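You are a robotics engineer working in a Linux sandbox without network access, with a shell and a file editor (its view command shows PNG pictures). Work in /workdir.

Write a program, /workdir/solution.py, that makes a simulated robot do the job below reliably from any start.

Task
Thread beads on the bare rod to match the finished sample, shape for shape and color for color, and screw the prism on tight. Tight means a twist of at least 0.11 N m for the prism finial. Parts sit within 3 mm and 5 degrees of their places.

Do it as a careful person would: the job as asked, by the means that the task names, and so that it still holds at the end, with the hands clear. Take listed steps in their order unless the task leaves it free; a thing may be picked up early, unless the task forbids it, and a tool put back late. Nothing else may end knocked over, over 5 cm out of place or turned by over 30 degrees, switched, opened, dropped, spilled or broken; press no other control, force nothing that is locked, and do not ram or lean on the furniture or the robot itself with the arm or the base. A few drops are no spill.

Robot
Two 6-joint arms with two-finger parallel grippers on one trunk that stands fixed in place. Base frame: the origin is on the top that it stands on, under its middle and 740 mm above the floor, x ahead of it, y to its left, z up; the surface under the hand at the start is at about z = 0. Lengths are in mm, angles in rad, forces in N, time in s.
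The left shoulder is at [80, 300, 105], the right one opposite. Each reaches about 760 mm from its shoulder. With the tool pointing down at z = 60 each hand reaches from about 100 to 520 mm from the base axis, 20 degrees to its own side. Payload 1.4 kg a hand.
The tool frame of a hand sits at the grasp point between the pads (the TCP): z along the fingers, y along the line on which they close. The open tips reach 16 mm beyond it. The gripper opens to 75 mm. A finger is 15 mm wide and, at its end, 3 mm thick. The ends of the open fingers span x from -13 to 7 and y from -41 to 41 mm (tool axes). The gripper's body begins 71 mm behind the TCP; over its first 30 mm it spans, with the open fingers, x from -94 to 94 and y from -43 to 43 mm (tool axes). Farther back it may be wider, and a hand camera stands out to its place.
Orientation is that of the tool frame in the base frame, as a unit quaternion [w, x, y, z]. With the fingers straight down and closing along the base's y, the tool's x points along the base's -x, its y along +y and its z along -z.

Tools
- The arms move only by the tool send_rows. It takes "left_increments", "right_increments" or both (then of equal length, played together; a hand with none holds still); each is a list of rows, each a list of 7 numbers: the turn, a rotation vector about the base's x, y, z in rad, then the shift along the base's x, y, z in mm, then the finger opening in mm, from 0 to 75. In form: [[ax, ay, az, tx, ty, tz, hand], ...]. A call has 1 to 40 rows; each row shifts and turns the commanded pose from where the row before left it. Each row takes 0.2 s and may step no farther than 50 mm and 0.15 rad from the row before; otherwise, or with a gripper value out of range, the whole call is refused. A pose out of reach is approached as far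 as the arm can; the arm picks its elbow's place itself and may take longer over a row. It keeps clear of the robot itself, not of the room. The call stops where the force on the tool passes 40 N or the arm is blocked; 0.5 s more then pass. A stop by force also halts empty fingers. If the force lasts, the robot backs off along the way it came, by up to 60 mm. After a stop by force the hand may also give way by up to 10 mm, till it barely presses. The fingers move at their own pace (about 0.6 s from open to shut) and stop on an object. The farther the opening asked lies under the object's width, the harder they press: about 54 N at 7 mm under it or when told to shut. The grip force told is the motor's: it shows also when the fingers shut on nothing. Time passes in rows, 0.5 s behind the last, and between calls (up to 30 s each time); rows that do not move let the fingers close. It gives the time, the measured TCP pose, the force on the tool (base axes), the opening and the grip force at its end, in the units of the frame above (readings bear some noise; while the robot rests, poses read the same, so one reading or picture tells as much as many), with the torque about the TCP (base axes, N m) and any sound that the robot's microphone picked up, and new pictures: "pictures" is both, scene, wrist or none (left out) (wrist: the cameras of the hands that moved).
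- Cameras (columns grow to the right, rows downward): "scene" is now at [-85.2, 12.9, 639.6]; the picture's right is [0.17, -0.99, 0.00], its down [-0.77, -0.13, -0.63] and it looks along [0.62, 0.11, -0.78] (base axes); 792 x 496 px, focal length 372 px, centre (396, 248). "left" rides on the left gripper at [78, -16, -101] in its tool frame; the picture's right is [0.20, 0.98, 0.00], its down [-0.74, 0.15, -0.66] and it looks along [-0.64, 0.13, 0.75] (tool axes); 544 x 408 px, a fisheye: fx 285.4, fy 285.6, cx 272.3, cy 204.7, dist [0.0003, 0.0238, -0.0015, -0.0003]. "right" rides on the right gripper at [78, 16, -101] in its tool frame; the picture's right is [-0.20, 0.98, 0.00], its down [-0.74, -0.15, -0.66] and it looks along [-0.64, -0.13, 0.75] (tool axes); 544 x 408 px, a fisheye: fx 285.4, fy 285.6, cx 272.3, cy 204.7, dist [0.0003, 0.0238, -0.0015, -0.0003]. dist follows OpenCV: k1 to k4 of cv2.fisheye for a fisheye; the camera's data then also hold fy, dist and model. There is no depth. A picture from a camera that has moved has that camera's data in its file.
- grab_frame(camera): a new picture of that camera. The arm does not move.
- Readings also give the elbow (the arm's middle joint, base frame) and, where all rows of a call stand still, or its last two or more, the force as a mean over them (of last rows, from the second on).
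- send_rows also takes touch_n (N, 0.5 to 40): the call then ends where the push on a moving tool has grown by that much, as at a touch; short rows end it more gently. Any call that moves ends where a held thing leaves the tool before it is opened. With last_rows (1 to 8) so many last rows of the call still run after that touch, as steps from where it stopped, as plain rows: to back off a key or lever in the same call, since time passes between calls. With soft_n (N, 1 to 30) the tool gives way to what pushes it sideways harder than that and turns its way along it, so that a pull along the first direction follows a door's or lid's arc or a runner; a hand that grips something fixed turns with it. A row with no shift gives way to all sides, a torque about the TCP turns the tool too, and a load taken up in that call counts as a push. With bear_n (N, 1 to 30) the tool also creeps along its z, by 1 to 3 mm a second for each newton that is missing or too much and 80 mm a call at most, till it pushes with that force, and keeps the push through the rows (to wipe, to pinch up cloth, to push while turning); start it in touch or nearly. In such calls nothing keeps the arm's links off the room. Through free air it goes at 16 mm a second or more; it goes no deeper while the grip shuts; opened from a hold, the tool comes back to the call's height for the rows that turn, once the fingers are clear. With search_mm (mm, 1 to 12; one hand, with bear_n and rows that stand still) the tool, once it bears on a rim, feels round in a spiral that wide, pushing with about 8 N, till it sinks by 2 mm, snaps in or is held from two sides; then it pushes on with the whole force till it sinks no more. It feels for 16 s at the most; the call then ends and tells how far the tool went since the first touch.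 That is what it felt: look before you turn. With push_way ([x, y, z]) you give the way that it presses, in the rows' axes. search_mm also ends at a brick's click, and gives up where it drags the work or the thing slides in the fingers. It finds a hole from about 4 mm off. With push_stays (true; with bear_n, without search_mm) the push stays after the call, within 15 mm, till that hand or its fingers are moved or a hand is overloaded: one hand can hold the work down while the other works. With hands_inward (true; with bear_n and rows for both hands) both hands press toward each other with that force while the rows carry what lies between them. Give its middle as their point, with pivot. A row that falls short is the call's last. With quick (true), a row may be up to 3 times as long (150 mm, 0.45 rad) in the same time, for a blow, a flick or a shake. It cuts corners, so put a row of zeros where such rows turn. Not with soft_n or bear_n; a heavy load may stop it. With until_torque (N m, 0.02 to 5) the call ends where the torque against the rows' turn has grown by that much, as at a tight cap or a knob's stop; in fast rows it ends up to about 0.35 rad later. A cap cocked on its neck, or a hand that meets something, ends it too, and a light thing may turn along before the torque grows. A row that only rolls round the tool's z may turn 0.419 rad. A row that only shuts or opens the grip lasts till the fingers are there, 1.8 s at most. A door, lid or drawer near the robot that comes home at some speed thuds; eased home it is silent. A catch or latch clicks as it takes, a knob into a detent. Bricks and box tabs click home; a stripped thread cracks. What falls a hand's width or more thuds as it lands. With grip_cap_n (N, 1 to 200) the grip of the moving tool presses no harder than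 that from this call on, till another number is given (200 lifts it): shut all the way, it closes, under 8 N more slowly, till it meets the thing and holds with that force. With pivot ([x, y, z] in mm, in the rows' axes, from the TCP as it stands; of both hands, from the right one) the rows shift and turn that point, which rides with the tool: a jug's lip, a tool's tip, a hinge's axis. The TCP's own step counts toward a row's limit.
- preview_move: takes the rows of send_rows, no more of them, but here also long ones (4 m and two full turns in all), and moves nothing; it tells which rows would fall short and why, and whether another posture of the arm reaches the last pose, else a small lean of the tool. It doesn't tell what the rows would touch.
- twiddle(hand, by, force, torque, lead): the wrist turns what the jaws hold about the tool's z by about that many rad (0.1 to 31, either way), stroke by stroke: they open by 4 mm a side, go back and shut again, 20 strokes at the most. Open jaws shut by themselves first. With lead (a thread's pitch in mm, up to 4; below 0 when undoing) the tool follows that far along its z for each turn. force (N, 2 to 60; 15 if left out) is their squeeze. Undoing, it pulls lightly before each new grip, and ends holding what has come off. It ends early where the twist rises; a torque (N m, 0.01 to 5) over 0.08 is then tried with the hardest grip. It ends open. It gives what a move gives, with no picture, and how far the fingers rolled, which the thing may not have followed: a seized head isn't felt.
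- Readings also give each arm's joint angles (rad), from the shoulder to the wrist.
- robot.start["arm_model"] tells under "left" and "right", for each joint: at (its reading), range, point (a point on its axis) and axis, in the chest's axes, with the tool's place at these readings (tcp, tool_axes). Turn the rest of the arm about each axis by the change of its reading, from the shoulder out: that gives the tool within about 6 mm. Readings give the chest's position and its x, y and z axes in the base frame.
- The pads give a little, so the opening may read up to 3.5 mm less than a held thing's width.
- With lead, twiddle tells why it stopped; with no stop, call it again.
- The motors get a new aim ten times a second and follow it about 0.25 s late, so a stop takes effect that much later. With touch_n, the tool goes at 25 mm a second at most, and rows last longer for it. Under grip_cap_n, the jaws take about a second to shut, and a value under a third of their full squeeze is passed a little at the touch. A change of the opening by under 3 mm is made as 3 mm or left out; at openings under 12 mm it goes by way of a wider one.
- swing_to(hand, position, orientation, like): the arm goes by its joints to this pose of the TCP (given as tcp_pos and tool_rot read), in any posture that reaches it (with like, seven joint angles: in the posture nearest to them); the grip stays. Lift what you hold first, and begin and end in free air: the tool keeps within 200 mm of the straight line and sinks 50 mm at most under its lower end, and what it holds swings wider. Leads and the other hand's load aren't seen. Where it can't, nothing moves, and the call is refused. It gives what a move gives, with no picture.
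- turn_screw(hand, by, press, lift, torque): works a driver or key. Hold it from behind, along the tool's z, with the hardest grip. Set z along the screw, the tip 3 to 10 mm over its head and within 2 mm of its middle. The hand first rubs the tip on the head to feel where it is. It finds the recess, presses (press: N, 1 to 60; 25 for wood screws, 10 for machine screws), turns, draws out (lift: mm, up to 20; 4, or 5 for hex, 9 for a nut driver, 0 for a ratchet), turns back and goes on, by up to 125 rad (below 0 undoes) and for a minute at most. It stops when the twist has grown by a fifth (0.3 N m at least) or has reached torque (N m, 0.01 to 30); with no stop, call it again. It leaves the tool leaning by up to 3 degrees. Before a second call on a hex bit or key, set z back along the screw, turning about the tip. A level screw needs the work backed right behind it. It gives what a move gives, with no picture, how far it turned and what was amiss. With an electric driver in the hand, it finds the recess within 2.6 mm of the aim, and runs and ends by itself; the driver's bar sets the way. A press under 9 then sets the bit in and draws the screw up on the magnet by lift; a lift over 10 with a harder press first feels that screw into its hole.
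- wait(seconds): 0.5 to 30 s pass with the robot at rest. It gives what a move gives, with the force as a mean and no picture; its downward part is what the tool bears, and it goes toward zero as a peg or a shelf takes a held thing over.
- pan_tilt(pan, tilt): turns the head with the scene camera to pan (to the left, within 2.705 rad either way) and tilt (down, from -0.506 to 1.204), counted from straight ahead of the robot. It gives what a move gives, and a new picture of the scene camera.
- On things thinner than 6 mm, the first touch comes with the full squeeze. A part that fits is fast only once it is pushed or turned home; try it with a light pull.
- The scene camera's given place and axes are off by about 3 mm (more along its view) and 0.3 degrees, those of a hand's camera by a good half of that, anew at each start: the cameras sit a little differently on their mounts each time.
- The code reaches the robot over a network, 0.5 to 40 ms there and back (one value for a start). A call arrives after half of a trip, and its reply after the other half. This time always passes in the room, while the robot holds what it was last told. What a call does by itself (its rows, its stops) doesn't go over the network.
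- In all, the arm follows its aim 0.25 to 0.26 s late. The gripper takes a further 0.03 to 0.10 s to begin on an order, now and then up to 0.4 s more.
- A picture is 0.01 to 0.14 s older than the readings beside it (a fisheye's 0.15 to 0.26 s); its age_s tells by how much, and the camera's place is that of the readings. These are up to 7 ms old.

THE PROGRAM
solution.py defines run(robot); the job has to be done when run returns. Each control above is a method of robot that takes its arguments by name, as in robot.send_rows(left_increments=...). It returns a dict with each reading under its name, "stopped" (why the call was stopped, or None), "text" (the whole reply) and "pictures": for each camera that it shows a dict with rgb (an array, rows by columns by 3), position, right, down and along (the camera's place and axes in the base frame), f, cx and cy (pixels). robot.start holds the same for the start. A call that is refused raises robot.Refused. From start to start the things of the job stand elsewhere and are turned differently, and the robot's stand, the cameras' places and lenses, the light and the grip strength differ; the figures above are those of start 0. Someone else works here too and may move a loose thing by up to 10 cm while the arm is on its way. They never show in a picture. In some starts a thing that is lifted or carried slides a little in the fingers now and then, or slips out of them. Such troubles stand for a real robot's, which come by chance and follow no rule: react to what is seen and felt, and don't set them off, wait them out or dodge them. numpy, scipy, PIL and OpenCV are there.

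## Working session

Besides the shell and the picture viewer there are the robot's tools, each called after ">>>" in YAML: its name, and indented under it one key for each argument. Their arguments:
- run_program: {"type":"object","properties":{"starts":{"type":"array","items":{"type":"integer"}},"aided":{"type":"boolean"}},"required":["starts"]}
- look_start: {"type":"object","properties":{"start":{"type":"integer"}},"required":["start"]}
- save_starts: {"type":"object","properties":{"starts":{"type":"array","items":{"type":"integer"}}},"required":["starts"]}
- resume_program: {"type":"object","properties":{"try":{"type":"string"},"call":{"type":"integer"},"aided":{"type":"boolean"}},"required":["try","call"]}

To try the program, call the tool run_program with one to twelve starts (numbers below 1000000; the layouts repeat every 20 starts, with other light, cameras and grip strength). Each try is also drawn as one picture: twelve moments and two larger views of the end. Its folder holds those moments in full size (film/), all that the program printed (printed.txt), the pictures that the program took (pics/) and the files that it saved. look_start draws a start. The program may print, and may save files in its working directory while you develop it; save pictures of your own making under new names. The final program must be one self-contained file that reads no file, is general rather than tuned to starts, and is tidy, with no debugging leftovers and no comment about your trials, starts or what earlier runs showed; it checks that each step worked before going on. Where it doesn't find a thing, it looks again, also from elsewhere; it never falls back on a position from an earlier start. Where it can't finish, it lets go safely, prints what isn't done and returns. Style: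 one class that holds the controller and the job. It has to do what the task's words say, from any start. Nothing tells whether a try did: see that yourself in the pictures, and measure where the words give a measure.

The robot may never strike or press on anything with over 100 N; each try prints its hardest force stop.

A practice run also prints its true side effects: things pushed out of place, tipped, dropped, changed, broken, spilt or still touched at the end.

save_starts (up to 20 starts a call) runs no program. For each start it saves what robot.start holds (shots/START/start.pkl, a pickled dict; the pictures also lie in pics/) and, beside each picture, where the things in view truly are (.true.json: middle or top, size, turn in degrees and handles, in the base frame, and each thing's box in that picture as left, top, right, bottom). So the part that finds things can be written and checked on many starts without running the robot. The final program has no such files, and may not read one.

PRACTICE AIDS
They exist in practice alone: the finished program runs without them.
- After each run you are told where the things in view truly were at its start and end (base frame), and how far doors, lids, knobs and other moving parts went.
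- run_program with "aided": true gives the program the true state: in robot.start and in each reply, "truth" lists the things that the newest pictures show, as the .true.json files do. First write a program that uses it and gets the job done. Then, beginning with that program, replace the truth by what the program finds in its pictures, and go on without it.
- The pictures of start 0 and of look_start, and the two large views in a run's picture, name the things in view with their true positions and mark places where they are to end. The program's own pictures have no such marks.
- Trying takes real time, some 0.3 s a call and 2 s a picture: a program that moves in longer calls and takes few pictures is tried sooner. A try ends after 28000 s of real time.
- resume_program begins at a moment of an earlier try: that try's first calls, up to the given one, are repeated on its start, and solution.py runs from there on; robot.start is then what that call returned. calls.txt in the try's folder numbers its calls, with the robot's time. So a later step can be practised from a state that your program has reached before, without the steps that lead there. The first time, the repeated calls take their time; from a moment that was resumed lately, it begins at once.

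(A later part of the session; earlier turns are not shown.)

>>> run_program:
  starts: [40,41,62,43,44,67,68,49,71,55,57,58]
  aided: true

```text
start 40: the program ran to its end; ended at 1606 s after 952 calls; force stops 0; side effects: none; picture: runs/032_start40/film.png
truly, at the start (base frame, mm): marble foot middle [257.0, 44.0, 132.0], turned -72.0 degrees; flat onyx bead middle [380.0, 85.0, 7.0], turned 124.0 degrees; round amethyst bead middle [120.0, 86.0, 14.0], turned 9.0 degrees; flat moonstone bead middle [227.0, -191.0, 7.0], turned 5.0 degrees; faceted lapis bead middle [334.0, 191.0, 13.0], turned -133.0 degrees; cube amber bead middle [313.0, 325.0, 11.0], turned -66.0 degrees; barrel jade bead middle [412.0, 11.0, 13.0], turned -16.0 degrees; flat moonstone bead middle [362.0, 396.0, 7.0], turned -143.0 degrees; round rose quartz bead middle [305.0, -187.0, 14.0], turned 129.0 degrees; cube lapis bead middle [409.0, 184.0, 11.0], turned 44.0 degrees; faceted amethyst bead middle [474.0, -91.0, 13.0], turned -76.0 degrees; prism finial middle [144.0, 17.0, 17.0], turned -102.0 degrees; square post middle [342.0, -420.0, 14.0], turned 4.0 degrees; medium ring cone middle [262.0, -355.0, 34.0], turned -90.0 degrees; bangle bar middle [422.0, -460.0, 23.0], turned -88.0 degrees; barrel amber bead middle [273.0, 189.0, 13.0], turned -53.0 degrees
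truly, at the end (base frame, mm): marble foot middle [256.0, 42.0, 132.0], turned -74.0 degrees; flat onyx bead middle [256.0, 42.0, 43.0], turned 102.0 degrees; round amethyst bead middle [256.0, 43.0, 64.0], turned -36.0 degrees; flat moonstone bead middle [256.0, 43.0, 85.0], turned 26.0 degrees; faceted lapis bead middle [256.0, 43.0, 105.0], turned -168.0 degrees; cube amber bead middle [256.0, 43.0, 128.0], turned -98.0 degrees; barrel jade bead middle [256.0, 42.0, 152.0], turned 12.0 degrees; flat moonstone bead middle [256.0, 42.0, 172.0], turned 147.0 degrees; round rose quartz bead middle [256.0, 42.0, 193.0], turned 123.0 degrees; cube lapis bead middle [256.0, 42.0, 218.0], turned 14.0 degrees; faceted amethyst bead middle [257.0, 42.0, 241.0], turned -55.0 degrees; prism finial middle [256.0, 43.0, 284.0], turned 174.0 degrees; medium ring cone middle [262.0, -355.0, 34.0], turned -90.0 degrees; square post middle [342.0, -420.0, 14.0], turned 4.0 degrees; short ring cone middle [267.0, -422.0, 26.0], turned -90.0 degrees; bangle bar middle [422.0, -460.0, 23.0], turned -88.0 degrees
The sample, from the bottom: flat black, round violet, flat white, faceted blue, cube amber, barrel green, flat white, round pink, cube blue, faceted violet
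A setback: the faceted blue bead does not show in the fingers.
A setback: the faceted blue bead does not show in the fingers.
Done: the beads match the sample and the prism is screwed on tight.

start 41: the program ran to its end; ended at 1554 s after 968 calls; force stops 0; side effects: none; picture: runs/032_start41/film.png
truly, at the start (base frame, mm): marble foot middle [320.0, 7.0, 132.0], turned 105.0 degrees; flat onyx bead middle [90.0, -16.0, 7.0], turned 111.0 degrees; round amethyst bead middle [444.0, -17.0, 14.0], turned -84.0 degrees; flat moonstone bead middle [152.0, -75.0, 7.0], turned 88.0 degrees; faceted lapis bead middle [327.0, 127.0, 13.0], turned -99.0 degrees; cube amber bead middle [178.0, 270.0, 11.0], turned 0.0 degrees; barrel jade bead middle [501.0, -88.0, 13.0], turned 143.0 degrees; flat moonstone bead middle [188.0, 65.0, 7.0], turned 52.0 degrees; round rose quartz bead middle [207.0, -68.0, 14.0], turned -72.0 degrees; cube lapis bead middle [229.0, 235.0, 11.0], turned 100.0 degrees; faceted amethyst bead middle [336.0, -185.0, 13.0], turned -52.0 degrees; prism finial middle [269.0, -212.0, 17.0], turned 91.0 degrees; medium ring cone middle [262.0, -405.0, 34.0], turned -90.0 degrees; round jade bead middle [354.0, -118.0, 14.0], turned -154.0 degrees; square post middle [342.0, -470.0, 14.0], turned 4.0 degrees; barrel amber bead middle [273.0, 139.0, 13.0], turned -53.0 degrees
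truly, at the end (base frame, mm): marble foot middle [322.0, 9.0, 132.0], turned 102.0 degrees; flat onyx bead middle [322.0, 9.0, 43.0], turned -120.0 degrees; round amethyst bead middle [322.0, 8.0, 64.0], turned -128.0 degrees; flat moonstone bead middle [322.0, 9.0, 85.0], turned 115.0 degrees; faceted lapis bead middle [322.0, 9.0, 105.0], turned -119.0 degrees; cube amber bead middle [322.0, 9.0, 128.0], turned -9.0 degrees; barrel jade bead middle [322.0, 9.0, 152.0], turned 139.0 degrees; flat moonstone bead middle [322.0, 9.0, 172.0], turned 23.0 degrees; round rose quartz bead middle [322.0, 9.0, 193.0], turned -55.0 degrees; cube lapis bead middle [322.0, 9.0, 218.0], turned 91.0 degrees; faceted amethyst bead middle [322.0, 9.0, 241.0], turned -19.0 degrees; prism finial middle [322.0, 9.0, 284.0], turned 163.0 degrees; medium ring cone middle [262.0, -405.0, 34.0], turned -90.0 degrees; square post middle [342.0, -470.0, 14.0], turned 4.0 degrees; short ring cone middle [267.0, -472.0, 26.0], turned -90.0 degrees; bangle bar middle [422.0, -510.0, 23.0], turned -88.0 degrees
The sample, from the bottom: flat black, round violet, flat white, faceted blue, cube amber, barrel green, flat white, round pink, cube blue, faceted violet
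Done: the beads match the sample and the prism is screwed on tight.

start 62: the program ran to its end; ended at 1375 s after 742 calls; force stops 3, the hardest at 46 N; side effects: none; picture: runs/032_start62/film.png
truly, at the start (base frame, mm): marble foot middle [345.0, -16.0, 132.0], turned -90.0 degrees; flat onyx bead middle [201.0, -186.0, 7.0], turned 83.0 degrees; round amethyst bead middle [145.0, 108.0, 14.0], turned -71.0 degrees; flat moonstone bead middle [273.0, -118.0, 7.0], turned 79.0 degrees; faceted lapis bead middle [253.0, 123.0, 13.0], turned 8.0 degrees; cube amber bead middle [260.0, 323.0, 11.0], turned -97.0 degrees; barrel jade bead middle [534.0, 6.0, 13.0], turned 109.0 degrees; flat moonstone bead middle [267.0, 258.0, 7.0], turned 131.0 degrees; round rose quartz bead middle [378.0, -203.0, 14.0], turned -142.0 degrees; cube lapis bead middle [166.0, 193.0, 11.0], turned -87.0 degrees; faceted amethyst bead middle [441.0, 19.0, 13.0], turned 33.0 degrees; prism finial middle [108.0, 6.0, 17.0], turned -160.0 degrees; finished sample middle [526.0, 208.0, 158.0], turned -60.0 degrees; medium ring cone middle [312.0, -405.0, 34.0], turned -90.0 degrees; barrel amber bead middle [323.0, 139.0, 13.0], turned -53.0 degrees; square post middle [392.0, -470.0, 14.0], turned 4.0 degrees
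truly, at the end (base frame, mm): marble foot middle [345.0, -16.0, 132.0], turned -90.0 degrees; flat onyx bead middle [201.0, -186.0, 7.0], turned 83.0 degrees; round amethyst bead middle [344.0, -16.0, 64.0], turned 24.0 degrees; flat moonstone bead middle [345.0, -16.0, 85.0], turned 32.0 degrees; faceted lapis bead middle [345.0, -16.0, 105.0], turned -22.0 degrees; cube amber bead middle [345.0, -15.0, 128.0], turned -86.0 degrees; barrel jade bead middle [345.0, -15.0, 152.0], turned 120.0 degrees; flat moonstone bead middle [345.0, -16.0, 43.0], turned 37.0 degrees; round rose quartz bead middle [378.0, -203.0, 14.0], turned -142.0 degrees; cube lapis bead middle [166.0, 193.0, 11.0], turned -87.0 degrees; faceted amethyst bead middle [441.0, 19.0, 13.0], turned 33.0 degrees; prism finial middle [108.0, 6.0, 17.0], turned -160.0 degrees; medium ring cone middle [312.0, -405.0, 34.0], turned -90.0 degrees
The sample, from the bottom: flat white, round violet, flat white, faceted blue, cube amber, barrel green, flat white, round pink, cube blue, faceted violet
A setback: the fingers did not get hold of the flat white bead.
A setback: the fingers did not get hold of the flat white bead.
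A setback: the fingers did not get hold of the flat white bead.
A setback: the fingers did not get hold of the faceted blue bead.
A setback: the fingers did not get hold of the barrel green bead.
A setback: the left arm found no free way.
A setback: the next piece was not found.
A setback: the next piece was not found.
A setback: the next piece was not found.
A setback: the next piece was not found.
A setback: the next piece was not found.
A setback: the next piece was not found.
A setback: the next piece was not found.
A setback: the next piece was not found.
A setback: the next piece was not found.
A setback: the next piece was not found.
A setback: the next piece was not found.
A setback: the next piece was not found.
A setback: the next piece was not found.
Stopped, because the next piece was not found. Not done: the flat white bead, the round pink bead, the cube blue bead, the faceted violet bead, the prism.

start 43: the program ran to its end; ended at 1627 s after 977 calls; force stops 0; side effects: none; picture: runs/032_start43/film.png
truly, at the start (base frame, mm): marble foot middle [148.0, -76.0, 132.0], turned -122.0 degrees; flat onyx bead middle [297.0, -125.0, 7.0], turned -151.0 degrees; round amethyst bead middle [400.0, -21.0, 14.0], turned -104.0 degrees; flat moonstone bead middle [336.0, -192.0, 7.0], turned 161.0 degrees; faceted lapis bead middle [283.0, -52.0, 13.0], turned -147.0 degrees; cube amber bead middle [214.0, 136.0, 11.0], turned 67.0 degrees; barrel jade bead middle [215.0, -225.0, 13.0], turned -120.0 degrees; flat moonstone bead middle [358.0, 108.0, 7.0], turned 10.0 degrees; round rose quartz bead middle [318.0, -439.0, 14.0], turned -131.0 degrees; cube lapis bead middle [147.0, 166.0, 11.0], turned -18.0 degrees;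 faceted amethyst bead middle [361.0, -117.0, 13.0], turned 29.0 degrees; prism finial middle [307.0, -310.0, 17.0], turned 31.0 degrees; round jade bead middle [404.0, -218.0, 14.0], turned -154.0 degrees; finished sample middle [487.0, 93.0, 158.0], turned -70.0 degrees; medium ring cone middle [312.0, -505.0, 34.0], turned -90.0 degrees; supply carton middle [657.0, 340.0, 40.0], turned -86.0 degrees
truly, at the end (base frame, mm): marble foot middle [148.0, -76.0, 132.0], turned -122.0 degrees; flat onyx bead middle [148.0, -76.0, 43.0], turned -143.0 degrees; round amethyst bead middle [149.0, -76.0, 64.0], turned -140.0 degrees; flat moonstone bead middle [149.0, -76.0, 172.0], turned -143.0 degrees; faceted lapis bead middle [149.0, -76.0, 105.0], turned -129.0 degrees; cube amber bead middle [149.0, -76.0, 128.0], turned -15.0 degrees; barrel jade bead middle [148.0, -76.0, 152.0], turned -38.0 degrees; flat moonstone bead middle [149.0, -76.0, 85.0], turned -5.0 degrees; round rose quartz bead middle [148.0, -76.0, 193.0], turned 46.0 degrees; cube lapis bead middle [148.0, -76.0, 218.0], turned -104.0 degrees; faceted amethyst bead middle [149.0, -76.0, 241.0], turned -38.0 degrees; prism finial middle [148.0, -76.0, 284.0], turned 125.0 degrees; medium ring cone middle [312.0, -505.0, 34.0], turned -90.0 degrees; medium ring cone middle [242.0, -540.0, 34.0], turned -90.0 degrees
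The sample, from the bottom: flat black, round violet, flat white, faceted blue, cube amber, barrel green, flat white, round pink, cube blue, faceted violet
A setback: the flat white bead left the fingers.
Done: the beads match the sample and the prism is screwed on tight.

start 44: the program ran to its end; ended at 1652 s after 1109 calls; force stops 0; side effects: none; picture: runs/032_start44/film.png
truly, at the start (base frame, mm): marble foot middle [290.0, -175.0, 132.0], turned 107.0 degrees; flat onyx bead middle [410.0, -40.0, 7.0], turned 56.0 degrees; round amethyst bead middle [439.0, 22.0, 14.0], turned 81.0 degrees; flat moonstone bead middle [293.0, -295.0, 7.0], turned -119.0 degrees; faceted lapis bead middle [222.0, -68.0, 13.0], turned -173.0 degrees; cube amber bead middle [304.0, 114.0, 11.0], turned 74.0 degrees; barrel jade bead middle [409.0, -123.0, 13.0], turned -3.0 degrees; flat moonstone bead middle [92.0, 158.0, 7.0], turned 125.0 degrees; round rose quartz bead middle [287.0, -366.0, 14.0], turned 112.0 degrees; cube lapis bead middle [298.0, 186.0, 11.0], turned -75.0 degrees; faceted amethyst bead middle [119.0, -97.0, 13.0], turned 128.0 degrees; prism finial middle [382.0, -298.0, 17.0], turned -167.0 degrees; round jade bead middle [404.0, -218.0, 14.0], turned -154.0 degrees; medium ring cone middle [312.0, -505.0, 34.0], turned -90.0 degrees; supply carton middle [657.0, 340.0, 40.0], turned -86.0 degrees; barrel amber bead middle [323.0, 39.0, 13.0], turned -53.0 degrees
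truly, at the end (base frame, mm): marble foot middle [297.0, -168.0, 132.0], turned 97.0 degrees; flat onyx bead middle [297.0, -168.0, 43.0], turned 79.0 degrees; round amethyst bead middle [297.0, -168.0, 64.0], turned 70.0 degrees; flat moonstone bead middle [297.0, -168.0, 85.0], turned -168.0 degrees; faceted lapis bead middle [297.0, -167.0, 105.0], turned 175.0 degrees; cube amber bead middle [297.0, -167.0, 128.0], turned 58.0 degrees; barrel jade bead middle [297.0, -167.0, 152.0], turned -94.0 degrees; flat moonstone bead middle [297.0, -167.0, 172.0], turned 40.0 degrees; round rose quartz bead middle [297.0, -168.0, 193.0], turned 87.0 degrees; cube lapis bead middle [297.0, -168.0, 218.0], turned -117.0 degrees; faceted amethyst bead middle [297.0, -168.0, 241.0], turned 82.0 degrees; prism finial middle [297.0, -168.0, 284.0], turned 109.0 degrees; medium ring cone middle [312.0, -505.0, 34.0], turned -90.0 degrees; medium ring cone middle [242.0, -540.0, 34.0], turned -90.0 degrees; short ring cone middle [317.0, -572.0, 26.0], turned -90.0 degrees
The sample, from the bottom: flat black, round violet, flat white, faceted blue, cube amber, barrel green, flat white, round pink, cube blue, faceted violet
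Done: the beads match the sample and the prism is screwed on tight.

start 67: the program ran to its end; ended at 918 s after 580 calls; force stops 0; side effects: none; picture: runs/032_start67/film.png
truly, at the start (base frame, mm): marble foot middle [356.0, 71.0, 132.0], turned 160.0 degrees; flat onyx bead middle [290.0, -169.0, 7.0], turned -101.0 degrees; round amethyst bead middle [71.0, 161.0, 14.0], turned -165.0 degrees; flat moonstone bead middle [203.0, -82.0, 7.0], turned -5.0 degrees; cube amber bead middle [412.0, 301.0, 11.0], turned 50.0 degrees; barrel jade bead middle [360.0, -210.0, 13.0], turned 63.0 degrees; flat moonstone bead middle [215.0, 33.0, 7.0], turned 118.0 degrees; round rose quartz bead middle [235.0, 270.0, 14.0], turned 147.0 degrees; cube lapis bead middle [150.0, 169.0, 11.0], turned -175.0 degrees; faceted amethyst bead middle [92.0, 2.0, 13.0], turned 123.0 degrees; prism finial middle [80.0, 83.0, 17.0], turned -152.0 degrees; square post middle [342.0, -420.0, 14.0], turned 4.0 degrees; medium ring cone middle [262.0, -355.0, 34.0], turned -90.0 degrees; barrel amber bead middle [273.0, 189.0, 13.0], turned -53.0 degrees; bangle bar middle [422.0, -460.0, 23.0], turned -88.0 degrees; short ring cone middle [267.0, -422.0, 26.0], turned -90.0 degrees
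truly, at the end (base frame, mm): marble foot middle [356.0, 71.0, 132.0], turned 160.0 degrees; flat onyx bead middle [356.0, 71.0, 43.0], turned -75.0 degrees; round amethyst bead middle [357.0, 71.0, 64.0], turned 115.0 degrees; flat moonstone bead middle [203.0, -82.0, 7.0], turned -5.0 degrees; faceted lapis bead middle [356.0, 71.0, 105.0], turned 170.0 degrees; cube amber bead middle [412.0, 301.0, 11.0], turned 50.0 degrees; barrel jade bead middle [360.0, -210.0, 13.0], turned 63.0 degrees; flat moonstone bead middle [356.0, 70.0, 85.0], turned 133.0 degrees; round rose quartz bead middle [235.0, 270.0, 14.0], turned 147.0 degrees; cube lapis bead middle [150.0, 169.0, 11.0], turned -175.0 degrees; faceted amethyst bead middle [92.0, 2.0, 13.0], turned 123.0 degrees; prism finial middle [80.0, 83.0, 17.0], turned -152.0 degrees; medium ring cone middle [262.0, -355.0, 34.0], turned -90.0 degrees
The sample, from the bottom: flat black, round violet, flat white, faceted blue, cube amber, barrel green, flat white, round pink, cube blue, faceted blue
A setback: the fingers did not get hold of the round violet bead.
A setback: the fingers did not get hold of the round violet bead.
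A setback: the fingers did not get hold of the round violet bead.
A setback: the round violet bead left the fingers.
A setback: no hand can get at the cube amber bead.
A setback: no hand can get at the cube amber bead.
A setback: no hand can get at the cube amber bead.
A setback: no hand can get at the cube amber bead.
A setback: no hand can get at the cube amber bead.
A setback: no hand can get at the cube amber bead.
A setback: no hand can get at the cube amber bead.
A setback: no hand can get at the cube amber bead.
A setback: no hand can get at the cube amber bead.
A setback: no hand can get at the cube amber bead.
A setback: no hand can get at the cube amber bead.
A setback: no hand can get at the cube amber bead.
A setback: no hand can get at the cube amber bead.
A setback: no hand can get at the cube amber bead.
Stopped, because no hand can get at the cube amber bead. Not done: the cube amber bead, the barrel green bead, the flat white bead, the round pink bead, the cube blue bead, the faceted blue bead, the prism.

start 68: the program ran to its end; ended at 1535 s after 940 calls; force stops 0; side effects: none; picture: runs/032_start68/film.png
truly, at the start (base frame, mm): marble foot middle [373.0, 61.0, 132.0], turned 127.0 degrees; flat onyx bead middle [332.0, -142.0, 7.0], turned 48.0 degrees; round amethyst bead middle [242.0, 104.0, 14.0], turned -98.0 degrees; flat moonstone bead middle [357.0, -217.0, 7.0], turned 103.0 degrees; faceted lapis bead middle [187.0, 78.0, 13.0], turned 171.0 degrees; cube amber bead middle [357.0, 350.0, 11.0], turned 12.0 degrees; barrel jade bead middle [517.0, 24.0, 13.0], turned -49.0 degrees; flat moonstone bead middle [261.0, 221.0, 7.0], turned 101.0 degrees; round rose quartz bead middle [212.0, -186.0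, 14.0], turned -148.0 degrees; cube lapis bead middle [400.0, 269.0, 11.0], turned 19.0 degrees; faceted amethyst bead middle [130.0, -35.0, 13.0], turned -125.0 degrees; prism finial middle [111.0, 45.0, 17.0], turned 89.0 degrees; medium ring cone middle [312.0, -355.0, 34.0], turned -90.0 degrees; finished sample middle [526.0, 240.0, 158.0], turned -61.0 degrees; square post middle [392.0, -420.0, 14.0], turned 4.0 degrees; barrel amber bead middle [323.0, 189.0, 13.0], turned -53.0 degrees
truly, at the end (base frame, mm): marble foot middle [373.0, 61.0, 132.0], turned 126.0 degrees; flat onyx bead middle [374.0, 61.0, 43.0], turned 74.0 degrees; round amethyst bead middle [373.0, 62.0, 64.0], turned -20.0 degrees; flat moonstone bead middle [374.0, 61.0, 85.0], turned 113.0 degrees; faceted lapis bead middle [374.0, 62.0, 105.0], turned -106.0 degrees; cube amber bead middle [374.0, 62.0, 128.0], turned 11.0 degrees; barrel jade bead middle [373.0, 62.0, 152.0], turned -20.0 degrees; flat moonstone bead middle [373.0, 61.0, 172.0], turned 20.0 degrees; round rose quartz bead middle [374.0, 62.0, 193.0], turned -90.0 degrees; cube lapis bead middle [374.0, 62.0, 218.0], turned 6.0 degrees; faceted amethyst bead middle [373.0, 62.0, 241.0], turned -106.0 degrees; prism finial middle [373.0, 61.0, 284.0], turned 65.0 degrees; medium ring cone middle [312.0, -355.0, 34.0], turned -90.0 degrees; short ring cone middle [317.0, -422.0, 26.0], turned -90.0 degrees; medium ring cone middle [242.0, -390.0, 34.0], turned -90.0 degrees; tall ring cone middle [242.0, -460.0, 42.0], turned -90.0 degrees
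The sample, from the bottom: flat black, round violet, flat white, faceted blue, cube amber, barrel green, flat white, round pink, cube blue, faceted violet
A setback: the fingers did not get hold of the barrel green bead.
Done: the beads match the sample and the prism is screwed on tight.

start 49: the program ran to its end; ended at 1556 s after 953 calls; force stops 0; side effects: none; picture: runs/032_start49/film.png
truly, at the start (base frame, mm): marble foot middle [330.0, 19.0, 132.0], turned 82.0 degrees; flat onyx bead middle [499.0, -142.0, 7.0], turned -41.0 degrees; round amethyst bead middle [213.0, 200.0, 14.0], turned 158.0 degrees; flat moonstone bead middle [197.0, -240.0, 7.0], turned -54.0 degrees; faceted lapis bead middle [258.0, -83.0, 13.0], turned -124.0 degrees; cube amber bead middle [124.0, 177.0, 11.0], turned 121.0 degrees; barrel jade bead middle [208.0, 0.0, 13.0], turned 102.0 degrees; flat moonstone bead middle [354.0, 133.0, 7.0], turned 0.0 degrees; round rose quartz bead middle [265.0, -225.0, 14.0], turned 50.0 degrees; cube lapis bead middle [204.0, 82.0, 11.0], turned -68.0 degrees; faceted amethyst bead middle [52.0, -94.0, 13.0], turned -63.0 degrees; prism finial middle [134.0, 51.0, 17.0], turned -102.0 degrees; medium ring cone middle [262.0, -405.0, 34.0], turned -90.0 degrees; square post middle [342.0, -470.0, 14.0], turned 4.0 degrees; round jade bead middle [354.0, -118.0, 14.0], turned -154.0 degrees; barrel amber bead middle [273.0, 139.0, 13.0], turned -53.0 degrees
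truly, at the end (base frame, mm): marble foot middle [328.0, 18.0, 132.0], turned 79.0 degrees; flat onyx bead middle [328.0, 18.0, 43.0], turned -21.0 degrees; round amethyst bead middle [327.0, 18.0, 64.0], turned 154.0 degrees; flat moonstone bead middle [328.0, 17.0, 172.0], turned -28.0 degrees; faceted lapis bead middle [328.0, 18.0, 105.0], turned -161.0 degrees; cube amber bead middle [328.0, 18.0, 128.0], turned 180.0 degrees; barrel jade bead middle [328.0, 18.0, 152.0], turned 81.0 degrees; flat moonstone bead middle [328.0, 17.0, 85.0], turned -28.0 degrees; round rose quartz bead middle [328.0, 18.0, 193.0], turned 69.0 degrees; cube lapis bead middle [328.0, 18.0, 218.0], turned -7.0 degrees; faceted amethyst bead middle [328.0, 18.0, 241.0], turned -156.0 degrees; prism finial middle [328.0, 18.0, 284.0], turned 147.0 degrees; medium ring cone middle [262.0, -405.0, 34.0], turned -90.0 degrees; square post middle [342.0, -470.0, 14.0], turned 4.0 degrees; short ring cone middle [267.0, -472.0, 26.0], turned -90.0 degrees; bangle bar middle [422.0, -510.0, 23.0], turned -88.0 degrees
The sample, from the bottom: flat black, round violet, flat white, faceted blue, cube amber, barrel green, flat white, round pink, cube blue, faceted violet
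Done: the beads match the sample and the prism is screwed on tight.

start 71: the program ran to its end; ended at 1645 s after 1001 calls; force stops 0; side effects: none; picture: runs/032_start71/film.png
truly, at the start (base frame, mm): marble foot middle [304.0, 40.0, 132.0], turned 76.0 degrees; flat onyx bead middle [277.0, -143.0, 7.0], turned 17.0 degrees; round amethyst bead middle [309.0, -72.0, 14.0], turned -19.0 degrees; flat moonstone bead middle [513.0, -116.0, 7.0], turned -136.0 degrees; faceted lapis bead middle [477.0, 29.0, 13.0], turned 10.0 degrees; cube amber bead middle [386.0, 329.0, 11.0], turned 19.0 degrees; barrel jade bead middle [343.0, -126.0, 13.0], turned 30.0 degrees; flat moonstone bead middle [164.0, 124.0, 7.0], turned -158.0 degrees; round rose quartz bead middle [356.0, -211.0, 14.0], turned -91.0 degrees; cube lapis bead middle [322.0, 235.0, 11.0], turned 95.0 degrees; faceted amethyst bead middle [108.0, 28.0, 13.0], turned -48.0 degrees; prism finial middle [178.0, 312.0, 17.0], turned 47.0 degrees; finished sample middle [472.0, 174.0, 158.0], turned -55.0 degrees; medium ring cone middle [312.0, -405.0, 34.0], turned -90.0 degrees; barrel amber bead middle [323.0, 139.0, 13.0], turned -53.0 degrees; square post middle [392.0, -470.0, 14.0], turned 4.0 degrees
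truly, at the end (base frame, mm): marble foot middle [305.0, 40.0, 132.0], turned 75.0 degrees; flat onyx bead middle [305.0, 40.0, 43.0], turned 0.0 degrees; round amethyst bead middle [304.0, 40.0, 64.0], turned 38.0 degrees; flat moonstone bead middle [305.0, 41.0, 172.0], turned -53.0 degrees; faceted lapis bead middle [304.0, 40.0, 105.0], turned 22.0 degrees; cube amber bead middle [305.0, 40.0, 128.0], turned -6.0 degrees; barrel jade bead middle [304.0, 40.0, 152.0], turned 55.0 degrees; flat moonstone bead middle [304.0, 40.0, 85.0], turned 167.0 degrees; round rose quartz bead middle [305.0, 40.0, 193.0], turned -72.0 degrees; cube lapis bead middle [304.0, 40.0, 218.0], turned 98.0 degrees; faceted amethyst bead middle [304.0, 40.0, 241.0], turned -106.0 degrees; prism finial middle [305.0, 40.0, 284.0], turned 75.0 degrees; medium ring cone middle [312.0, -405.0, 34.0], turned -90.0 degrees; medium ring cone middle [242.0, -440.0, 34.0], turned -90.0 degrees; short ring cone middle [317.0, -472.0, 26.0], turned -90.0 degrees
The sample, from the bottom: flat black, round violet, flat white, faceted blue, cube amber, barrel green, flat white, round pink, cube blue, faceted violet
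A setback: the flat white bead left the fingers.
A setback: the flat white bead left the fingers.
Done: the beads match the sample and the prism is screwed on tight.

start 55: the program ran to its end; ended at 1540 s after 1103 calls; force stops 0; side effects: none; picture: runs/032_start55/film.png
truly, at the start (base frame, mm): marble foot middle [332.0, 10.0, 132.0], turned -90.0 degrees; flat onyx bead middle [291.0, -91.0, 7.0], turned -110.0 degrees; round amethyst bead middle [426.0, 256.0, 14.0], turned 152.0 degrees; flat moonstone bead middle [314.0, -186.0, 7.0], turned 91.0 degrees; faceted lapis bead middle [267.0, 143.0, 13.0], turned -61.0 degrees; cube amber bead middle [224.0, -100.0, 11.0], turned 139.0 degrees; barrel jade bead middle [521.0, -157.0, 13.0], turned -96.0 degrees; flat moonstone bead middle [458.0, 111.0, 7.0], turned 43.0 degrees; round rose quartz bead middle [131.0, -85.0, 14.0], turned -21.0 degrees; cube lapis bead middle [269.0, 279.0, 11.0], turned -121.0 degrees; faceted amethyst bead middle [484.0, -17.0, 13.0], turned 87.0 degrees; prism finial middle [158.0, 92.0, 17.0], turned -17.0 degrees; medium ring cone middle [312.0, -405.0, 34.0], turned -90.0 degrees; barrel amber bead middle [323.0, 139.0, 13.0], turned -53.0 degrees; square post middle [392.0, -470.0, 14.0], turned 4.0 degrees; round jade bead middle [404.0, -118.0, 14.0], turned -154.0 degrees
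truly, at the end (base frame, mm): marble foot middle [334.0, 14.0, 132.0], turned -98.0 degrees; flat onyx bead middle [335.0, 14.0, 43.0], turned -106.0 degrees; round amethyst bead middle [335.0, 13.0, 64.0], turned 88.0 degrees; flat moonstone bead middle [334.0, 14.0, 85.0], turned 66.0 degrees; faceted lapis bead middle [334.0, 14.0, 105.0], turned -28.0 degrees; cube amber bead middle [334.0, 14.0, 128.0], turned 170.0 degrees; barrel jade bead middle [335.0, 14.0, 152.0], turned -77.0 degrees; flat moonstone bead middle [334.0, 13.0, 172.0], turned 22.0 degrees; round rose quartz bead middle [334.0, 14.0, 193.0], turned 17.0 degrees; cube lapis bead middle [335.0, 14.0, 218.0], turned -100.0 degrees; faceted amethyst bead middle [335.0, 14.0, 241.0], turned 102.0 degrees; prism finial middle [334.0, 14.0, 284.0], turned 131.0 degrees; medium ring cone middle [312.0, -405.0, 34.0], turned -90.0 degrees; medium ring cone middle [242.0, -440.0, 34.0], turned -90.0 degrees; short ring cone middle [317.0, -472.0, 26.0], turned -90.0 degrees; tall ring cone middle [242.0, -510.0, 42.0], turned -90.0 degrees
The sample, from the bottom: flat black, round violet, flat white, faceted blue, cube amber, barrel green, flat white, round pink, cube blue, faceted violet
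A setback: no hand can get at the round pink bead.
Done: the beads match the sample and the prism is screwed on tight.

start 57: the program ran to its end; ended at 1545 s after 950 calls; force stops 0; side effects: none; picture: runs/032_start57/film.png
truly, at the start (base frame, mm): marble foot middle [468.0, -30.0, 132.0], turned 111.0 degrees; flat onyx bead middle [274.0, -222.0, 7.0], turned -179.0 degrees; round amethyst bead middle [272.0, -150.0, 14.0], turned -115.0 degrees; flat moonstone bead middle [185.0, -209.0, 7.0], turned 34.0 degrees; faceted lapis bead middle [183.0, -62.0, 13.0], turned 75.0 degrees; cube amber bead middle [143.0, 24.0, 11.0], turned 10.0 degrees; barrel jade bead middle [241.0, 61.0, 13.0], turned -31.0 degrees; flat moonstone bead middle [337.0, -99.0, 7.0], turned 163.0 degrees; round rose quartz bead middle [263.0, -312.0, 14.0], turned -4.0 degrees; cube lapis bead middle [389.0, 134.0, 11.0], turned -102.0 degrees; faceted amethyst bead middle [382.0, -283.0, 13.0], turned -94.0 degrees; prism finial middle [335.0, -14.0, 17.0], turned 38.0 degrees; round jade bead middle [404.0, -168.0, 14.0], turned -154.0 degrees; medium ring cone middle [312.0, -455.0, 34.0], turned -90.0 degrees; barrel amber bead middle [323.0, 89.0, 13.0], turned -53.0 degrees; square post middle [392.0, -520.0, 14.0], turned 4.0 degrees
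truly, at the end (base frame, mm): marble foot middle [467.0, -30.0, 132.0], turned 110.0 degrees; flat onyx bead middle [467.0, -30.0, 43.0], turned -106.0 degrees; round amethyst bead middle [467.0, -30.0, 64.0], turned -67.0 degrees; flat moonstone bead middle [467.0, -30.0, 172.0], turned 102.0 degrees; faceted lapis bead middle [468.0, -30.0, 105.0], turned 101.0 degrees; cube amber bead middle [468.0, -30.0, 128.0], turned -14.0 degrees; barrel jade bead middle [468.0, -30.0, 152.0], turned -63.0 degrees; flat moonstone bead middle [468.0, -30.0, 85.0], turned -165.0 degrees; round rose quartz bead middle [468.0, -30.0, 193.0], turned 98.0 degrees; cube lapis bead middle [467.0, -30.0, 218.0], turned -104.0 degrees; faceted amethyst bead middle [468.0, -30.0, 241.0], turned -36.0 degrees; prism finial middle [467.0, -30.0, 284.0], turned 75.0 degrees; medium ring cone middle [312.0, -455.0, 34.0], turned -90.0 degrees; medium ring cone middle [242.0, -490.0, 34.0], turned -90.0 degrees
The sample, from the bottom: flat black, round violet, flat white, faceted blue, cube amber, barrel green, flat white, round pink, cube blue, faceted violet
Done: the beads match the sample and the prism is screwed on tight.

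start 58: the program ran to its end; ended at 1620 s after 975 calls; force stops 0; side effects: none; picture: runs/032_start58/film.png
truly, at the start (base frame, mm): marble foot middle [284.0, 7.0, 132.0], turned -63.0 degrees; flat onyx bead middle [303.0, -204.0, 7.0], turned -79.0 degrees; round amethyst bead middle [503.0, 378.0, 14.0], turned 1.0 degrees; flat moonstone bead middle [151.0, 32.0, 7.0], turned 55.0 degrees; faceted lapis bead middle [161.0, 337.0, 13.0], turned -127.0 degrees; cube amber bead middle [191.0, 159.0, 11.0], turned 87.0 degrees; barrel jade bead middle [317.0, 130.0, 13.0], turned 64.0 degrees; flat moonstone bead middle [281.0, 309.0, 7.0], turned 141.0 degrees; round rose quartz bead middle [477.0, -145.0, 14.0], turned -166.0 degrees; cube lapis bead middle [377.0, 358.0, 11.0], turned -175.0 degrees; faceted amethyst bead middle [118.0, -157.0, 13.0], turned 122.0 degrees; prism finial middle [398.0, 78.0, 17.0], turned -96.0 degrees; square post middle [392.0, -370.0, 14.0], turned 4.0 degrees; medium ring cone middle [312.0, -305.0, 34.0], turned -90.0 degrees; barrel amber bead middle [323.0, 239.0, 13.0], turned -53.0 degrees; short ring cone middle [317.0, -372.0, 26.0], turned -90.0 degrees
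truly, at the end (base frame, mm): marble foot middle [283.0, 8.0, 132.0], turned -65.0 degrees; flat onyx bead middle [283.0, 7.0, 43.0], turned -80.0 degrees; round amethyst bead middle [283.0, 8.0, 64.0], turned -78.0 degrees; flat moonstone bead middle [283.0, 8.0, 85.0], turned 26.0 degrees; faceted lapis bead middle [283.0, 8.0, 105.0], turned -32.0 degrees; cube amber bead middle [283.0, 8.0, 128.0], turned 100.0 degrees; barrel jade bead middle [283.0, 8.0, 152.0], turned 64.0 degrees; flat moonstone bead middle [283.0, 8.0, 172.0], turned 118.0 degrees; round rose quartz bead middle [283.0, 8.0, 193.0], turned -133.0 degrees; cube lapis bead middle [283.0, 8.0, 218.0], turned 168.0 degrees; faceted amethyst bead middle [283.0, 8.0, 241.0], turned -168.0 degrees; prism finial middle [283.0, 8.0, 284.0], turned 56.0 degrees; short ring cone middle [317.0, -372.0, 26.0], turned -90.0 degrees; tall ring cone middle [242.0, -410.0, 42.0], turned -90.0 degrees; short ring cone middle [312.0, -440.0, 26.0], turned -90.0 degrees; medium ring cone middle [312.0, -305.0, 34.0], turned -90.0 degrees
The sample, from the bottom: flat black, round violet, flat white, faceted blue, cube amber, barrel green, flat white, round pink, cube blue, faceted violet
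A setback: the cube blue bead left the fingers.
Done: the beads match the sample and the prism is screwed on tight.
```

```bash
cd /workdir && grep -v 'settle\|  rod\|  load' runs/032_start62/out.txt | cut -c1-260 | head -130
```

```text
[7] t=14 survey scene eye [-89.  -0. 633.] n=15 res [3.  0.5 0.5] med 0.26 loose 13 former 0
[10] t=21 survey left eye [187. 351. 236.] n=13 res [1.7 0.8 0.4] med 0.22 loose 13 former 0
[13] t=29 survey left eye [139.  18. 195.] n=8 res [0.5 0.4 0.2] med 0.18 loose 13 former 0
[16] t=36 survey left eye [148. 153. 156.] n=8 res [2.2 0.5 0.5] med 0.38 loose 13 former 0
[19] t=42 survey left eye [280. 212. 294.] n=8 res [0.3 0.3 0.3] med 0.20 loose 13 former 0
[21] t=45 survey scene eye [-90.  -1. 632.] n=15 res [1.  0.4 0.3] med 0.15 loose 13 former 0
[24] t=51 survey left eye [ 29. 265. 237.] n=13 res [2.4 0.9 0.7] med 0.17 loose 13 former 0
[27] t=57 survey left eye [213. 125. 354.] n=5 res [1.  0.5 0.3] med 0.25 loose 13 former 0
[29] t=60 survey scene eye [-91.  -1. 634.] n=15 res [1.1 0.3 0.3] med 0.20 loose 13 former 0
[32] t=65 survey left eye [119.  42. 336.] n=2 res [0.6 0.6] med 0.60 loose 13 former 0
[35] t=70 survey left eye [326. 190. 319.] n=1 res [0.2] med 0.25 loose 13 former 0
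[38] t=76 survey scene eye [-90.  -1. 633.] n=15 res [1.1 0.3 0.3] med 0.18 loose 13 former 0
[41] t=83 survey right eye [  67. -145.  276.] n=12 res [0.4 0.3 0.3] med 0.19 loose 13 former 0
[44] t=88 survey right eye [ 256. -247.  245.] n=10 res [0.6 0.3 0.3] med 0.19 loose 13 former 0
[47] t=96 survey right eye [192. -48. 250.] n=8 res [1.4 0.8 0.5] med 0.39 loose 13 former 0
[50] t=102 survey right eye [ -2. 101. 157.] n=10 res [1.7 1.3 1.2] med 0.67 loose 13 former 0
[52] t=105 survey scene eye [-89.  -0. 634.] n=15 res [1.3 0.4 0.3] med 0.18 loose 13 former 0
[55] t=112 survey right eye [ 129. -288.  242.] n=11 res [1.9 1.8 1.7] med 1.28 loose 13 former 2
[58] t=119 survey right eye [177. -34. 326.] n=0 res [] med 0.00 loose 13 former 2
[60] t=121 survey scene eye [-90.  -0. 634.] n=15 res [1.4 0.6 0.5] med 0.26 loose 13 former 2
[63] t=126 survey right eye [ 184. -172.  339.] n=4 res [4.5 3.9 0. ] med 1.94 loose 13 former 4
[66] t=130 survey right eye [ 257. -187.  315.] n=0 res [] med 0.00 loose 13 former 4
[69] t=135 survey scene eye [-90.  -1. 634.] n=15 res [1.5 0.7 0.6] med 0.20 loose 13 former 4
[72] t=141 survey left eye [424. 358.  68.] n=3 res [0.7 0.1 0.1] med 0.13 loose 13 former 4
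[75] t=145 survey left eye [389. 316. 139.] n=0 res [] med 0.00 loose 13 former 4
[78] t=148 survey left eye [367. 307. 219.] n=0 res [] med 0.00 loose 13 former 4
[82] t=158 survey right eye [502.  21.  76.] n=0 res [] med 0.00 loose 13 former 4
[85] t=164 survey right eye [326. 170. 147.] n=0 res [] med 0.00 loose 13 former 4
[88] t=168 survey right eye [360. 143. 228.] n=0 res [] med 0.00 loose 13 former 4
pattern [('white', 'flat', 0.32), ('violet', 'round', 0.11), ('white', 'flat', 0.34), ('blue', 'faceted', 0.11), ('amber', 'cube', 0.36), ('green', 'barrel', 0.32), ('white', 'flat', 0.39), ('pink', 'round', 0.22), ('blue', 'cube', 0.27), ('violet', 'faceted',
loose [('amber', 'barrel', [324.0, 143.0], 2), ('amber', 'cube', [261.0, 328.0], np.int64(2)), ('brass', 'prism', [107.0, 10.0], 2), ('green', 'barrel', [534.0, 9.0], np.int64(2)), ('green', 'round', [403.0, -114.0], np.int64(2)), ('blue', 'faceted', [252.0, 1
[91] t=175 survey scene eye [-90.  -1. 634.] n=15 res [1.5 0.7 0.5] med 0.24 loose 13 former 4
[94] t=182 survey right eye [ 117. -117.   95.] n=7 res [2.  1.6 0.7] med 0.68 loose 13 former 6
[94] APPROACH the flat white bead [ 273.5 -113.7    7. ] tilt 0 right lean 42 merit 13.2 
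  [103] !! take: the fingers did not get hold of the flat white bead
[106] t=200 survey scene eye [-89.  -1. 633.] n=15 res [1.6 0.7 0.6] med 0.19 loose 13 former 6
[109] t=209 survey right eye [192. 130.  94.] n=2 res [0. 0.] med 0.00 loose 13 former 8
[109] APPROACH the flat white bead [261.3 264.8   7. ] tilt 0 right lean 42 merit 13.5 
  [114] !! take: the fingers did not get hold of the flat white bead
[117] t=224 survey scene eye [-89.  -1. 633.] n=15 res [1.6 0.7 0.6] med 0.15 loose 13 former 8
[120] t=231 survey left eye [182. 132.  99.] n=2 res [0.5 0.2] med 0.38 loose 13 former 8
[120] APPROACH the flat white bead [268.8 262.    7. ] tilt 0 left lean 42 merit 13.7 
[129] TAKEN width 35.1 35.0 [ 3.8  0.  11.5]
[150] ENTER None [ 0.7  0.3 -7.8] h -42
  [155] TEXT ['heard: thud']
[159]   SHOWS False 0.32
[162]   SHOWS True 0.88
[162] MOUNTED 1
[166] t=300 survey scene eye [-89.  -1. 633.] n=14 res [1.6 0.8 0.7] med 0.24 loose 12 former 9
[169] t=308 survey left eye [435. 164.  97.] n=6 res [1.7 0.8 0.5] med 0.52 loose 12 former 9
[172] t=312 survey left eye [250. 226. 103.] n=6 res [0.8 0.7 0.4] med 0.38 loose 12 former 9
[179] t=316 survey left eye [233. 240.  99.] n=6 res [1.  0.6 0.6] med 0.61 loose 12 former 9
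[182] APPROACH the round violet bead [143.9 112.6  14. ] tilt 0 left lean 42 merit 13.5 
[189] TAKEN width 30.2 31.0 [-0.8  0.   6.1]
[211] ENTER None [ 0.6  0.2 -9.9] h -43
[220]   SHOWS True 0.74
[220] MOUNTED 2
[224] t=376 survey scene eye [-89.  -1. 633.] n=13 res [1.7 0.5 0.4] med 0.24 loose 11 former 10
[227] t=382 survey right eye [ 123. -129.   96.] n=4 res [2.  1.7 0.7] med 1.21 loose 11 former 10
[227] APPROACH the flat white bead [ 272.9 -113.6    7. ] tilt 0 right lean 42 merit 13.8 
  [235] TEXT ['stops so far: 1, the hardest at 42 N', 'stopped in row 1 (right hand): the force on the tool passed its limit at 42 N (the readings are from after the stop); the commanded pose is now the measured one']
  [236] TEXT ['stops so far: 2, the hardest at 44 N', 'stopped in row 1 (right hand): the force on the tool passed its limit at 44 N (the readings are from after the stop); the commanded pose is now the measured one']
  [237] TEXT ['stops so far: 3, the hardest at 46 N', 'stopped in row 1 (right hand): the force on the tool passed its limit at 46 N (the readings are from after the stop); the commanded pose is now the measured one']
  [238] TEXT ['stops so far: 3, the hardest at 46 N']
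  [238] !! take: the fingers did not get hold of the flat white bead
  [239] TEXT ['stops so far: 3, the hardest at 46 N']
  [240] TEXT ['stops so far: 3, the hardest at 46 N']
[241] t=403 survey scene eye [-89.  -1. 633.] n=13 res [1.8 0.5 0.4] med 0.27 loose 11 former 10
  [242] TEXT ['stops so far: 3, the hardest at 46 N']
  [243] TEXT ['stops so far: 3, the hardest at 46 N']
[244] t=411 survey left eye [ 124. -144.  103.] n=5 res [0.7 0.6 0.6] med 0.57 loose 11 former 10
[244] APPROACH the flat white bead [ 273.1 -113.8    7. ] tilt 0 left lean 42 merit 13.7 
  [245] TEXT ['stops so far: 3, the hardest at 46 N']
  [246] TEXT ['stops so far: 3, the hardest at 46 N']
  [247] TEXT ['stops so far: 3, the hardest at 46 N']
  [248] TEXT ['stops so far: 3, the hardest at 46 N']
  [249] TEXT ['stops so far: 3, the hardest at 46 N']
  [250] TEXT ['stops so far: 3, the hardest at 46 N']
  [251] TEXT ['stops so far: 3, the hardest at 46 N']
  [252] TEXT ['stops so far: 3, the hardest at 46 N']
  [253] TEXT ['stops so far: 3, the hardest at 46 N']
[253] TAKEN width 34.4 35.0 [ 3.  -0.  10.9]
  [254] TEXT ['stops so far: 3, the hardest at 46 N']
  [255] TEXT ['stops so far: 3, the hardest at 46 N']
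  [256] TEXT ['stops so far: 3, the hardest at 46 N']
  [258] TEXT ['stops so far: 3, the hardest at 46 N']
  [259] TEXT ['stops so far: 3, the hardest at 46 N']
  [260] TEXT ['stops so far: 3, the hardest at 46 N']
  [261] TEXT ['stops so far: 3, the hardest at 46 N']
  [264] TEXT ['stops so far: 3, the hardest at 46 N']
  [265] TEXT ['stops so far: 3, the hardest at 46 N']
  [266] TEXT ['stops so far: 3, the hardest at 46 N']
  [267] TEXT ['stops so far: 3, the hardest at 46 N']
  [268] TEXT ['stops so far: 3, the hardest at 46 N']
  [269] TEXT ['stops so far: 3, the hardest at 46 N']
  [270] TEXT ['stops so far: 3, the hardest at 46 N']
  [271] TEXT ['stops so far: 3, the hardest at 46 N']
  [272] TEXT ['stops so far: 3, the hardest at 46 N']
  [273] TEXT ['stops so far: 3, the hardest at 46 N']
  [274] TEXT ['stops so far: 3, the hardest at 46 N']
[274] ENTER None [ 0.3  0.1 -9. ] h -43
  [275] TEXT ['stops so far: 3, the hardest at 46 N']
  [278] TEXT ['stops so far: 3, the hardest at 46 N']
  [279] TEXT ['heard: thud', 'stops so far: 3, the hardest at 46 N']
  [280] TEXT ['stops so far: 3, the hardest at 46 N']
  [281] TEXT ['stops so far: 3, the hardest at 46 N']
  [282] TEXT ['stops so far: 3, the hardest at 46 N']
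[283]   SHOWS True 0.68
[283] MOUNTED 3
  [284] TEXT ['stops so far: 3, the hardest at 46 N']
  [285] TEXT ['stops so far: 3, the hardest at 46 N']
  [286] TEXT ['stops so far: 3, the hardest at 46 N']
[287] t=471 survey scene eye [-89.  -1. 634.] n=12 res [1.7 0.5 0.4] med 0.20 loose 10 former 11
  [288] TEXT ['stops so far: 3, the hardest at 46 N']
  [289] TEXT ['stops so far: 3, the hardest at 46 N']
[290] t=480 survey right eye [204. -11.  94.] n=4 res [4.2 0.  0. ] med 0.00 loose 10 former 14
  [291] TEXT ['stops so far: 3, the hardest at 46 N']
  [292] TEXT ['stops so far: 3, the hardest at 46 N']
[293] t=484 survey right eye [127.  67.  88.] n=4 res [1.9 1.  0.7] med 0.81 loose 10 former 14
  [294] TEXT ['stops so far: 3, the hardest at 46 N']
  [295] TEXT ['stops so far: 3, the hardest at 46 N']
[296] t=489 survey right eye [199. -15.  88.] n=3 res [0.9 0.3 0.2] med 0.34 loose 10 former 14
[296] APPROACH the faceted blue bead [252.5 124.7  13. ] tilt 0 right lean 42 merit 14.2 
  [297] TEXT ['stops so far: 3, the hardest at 46 N']
  [298] TEXT ['stops so far: 3, the hardest at 46 N']
  [299] TEXT ['stops so far: 3, the hardest at 46 N']
  [300] TEXT ['stops so far: 3, the hardest at 46 N']
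  [301] TEXT ['stops so far: 3, the hardest at 46 N']
  [302] TEXT ['stops so far: 3, the hardest at 46 N']
  [303] TEXT ['stops so far: 3, the hardest at 46 N']
```

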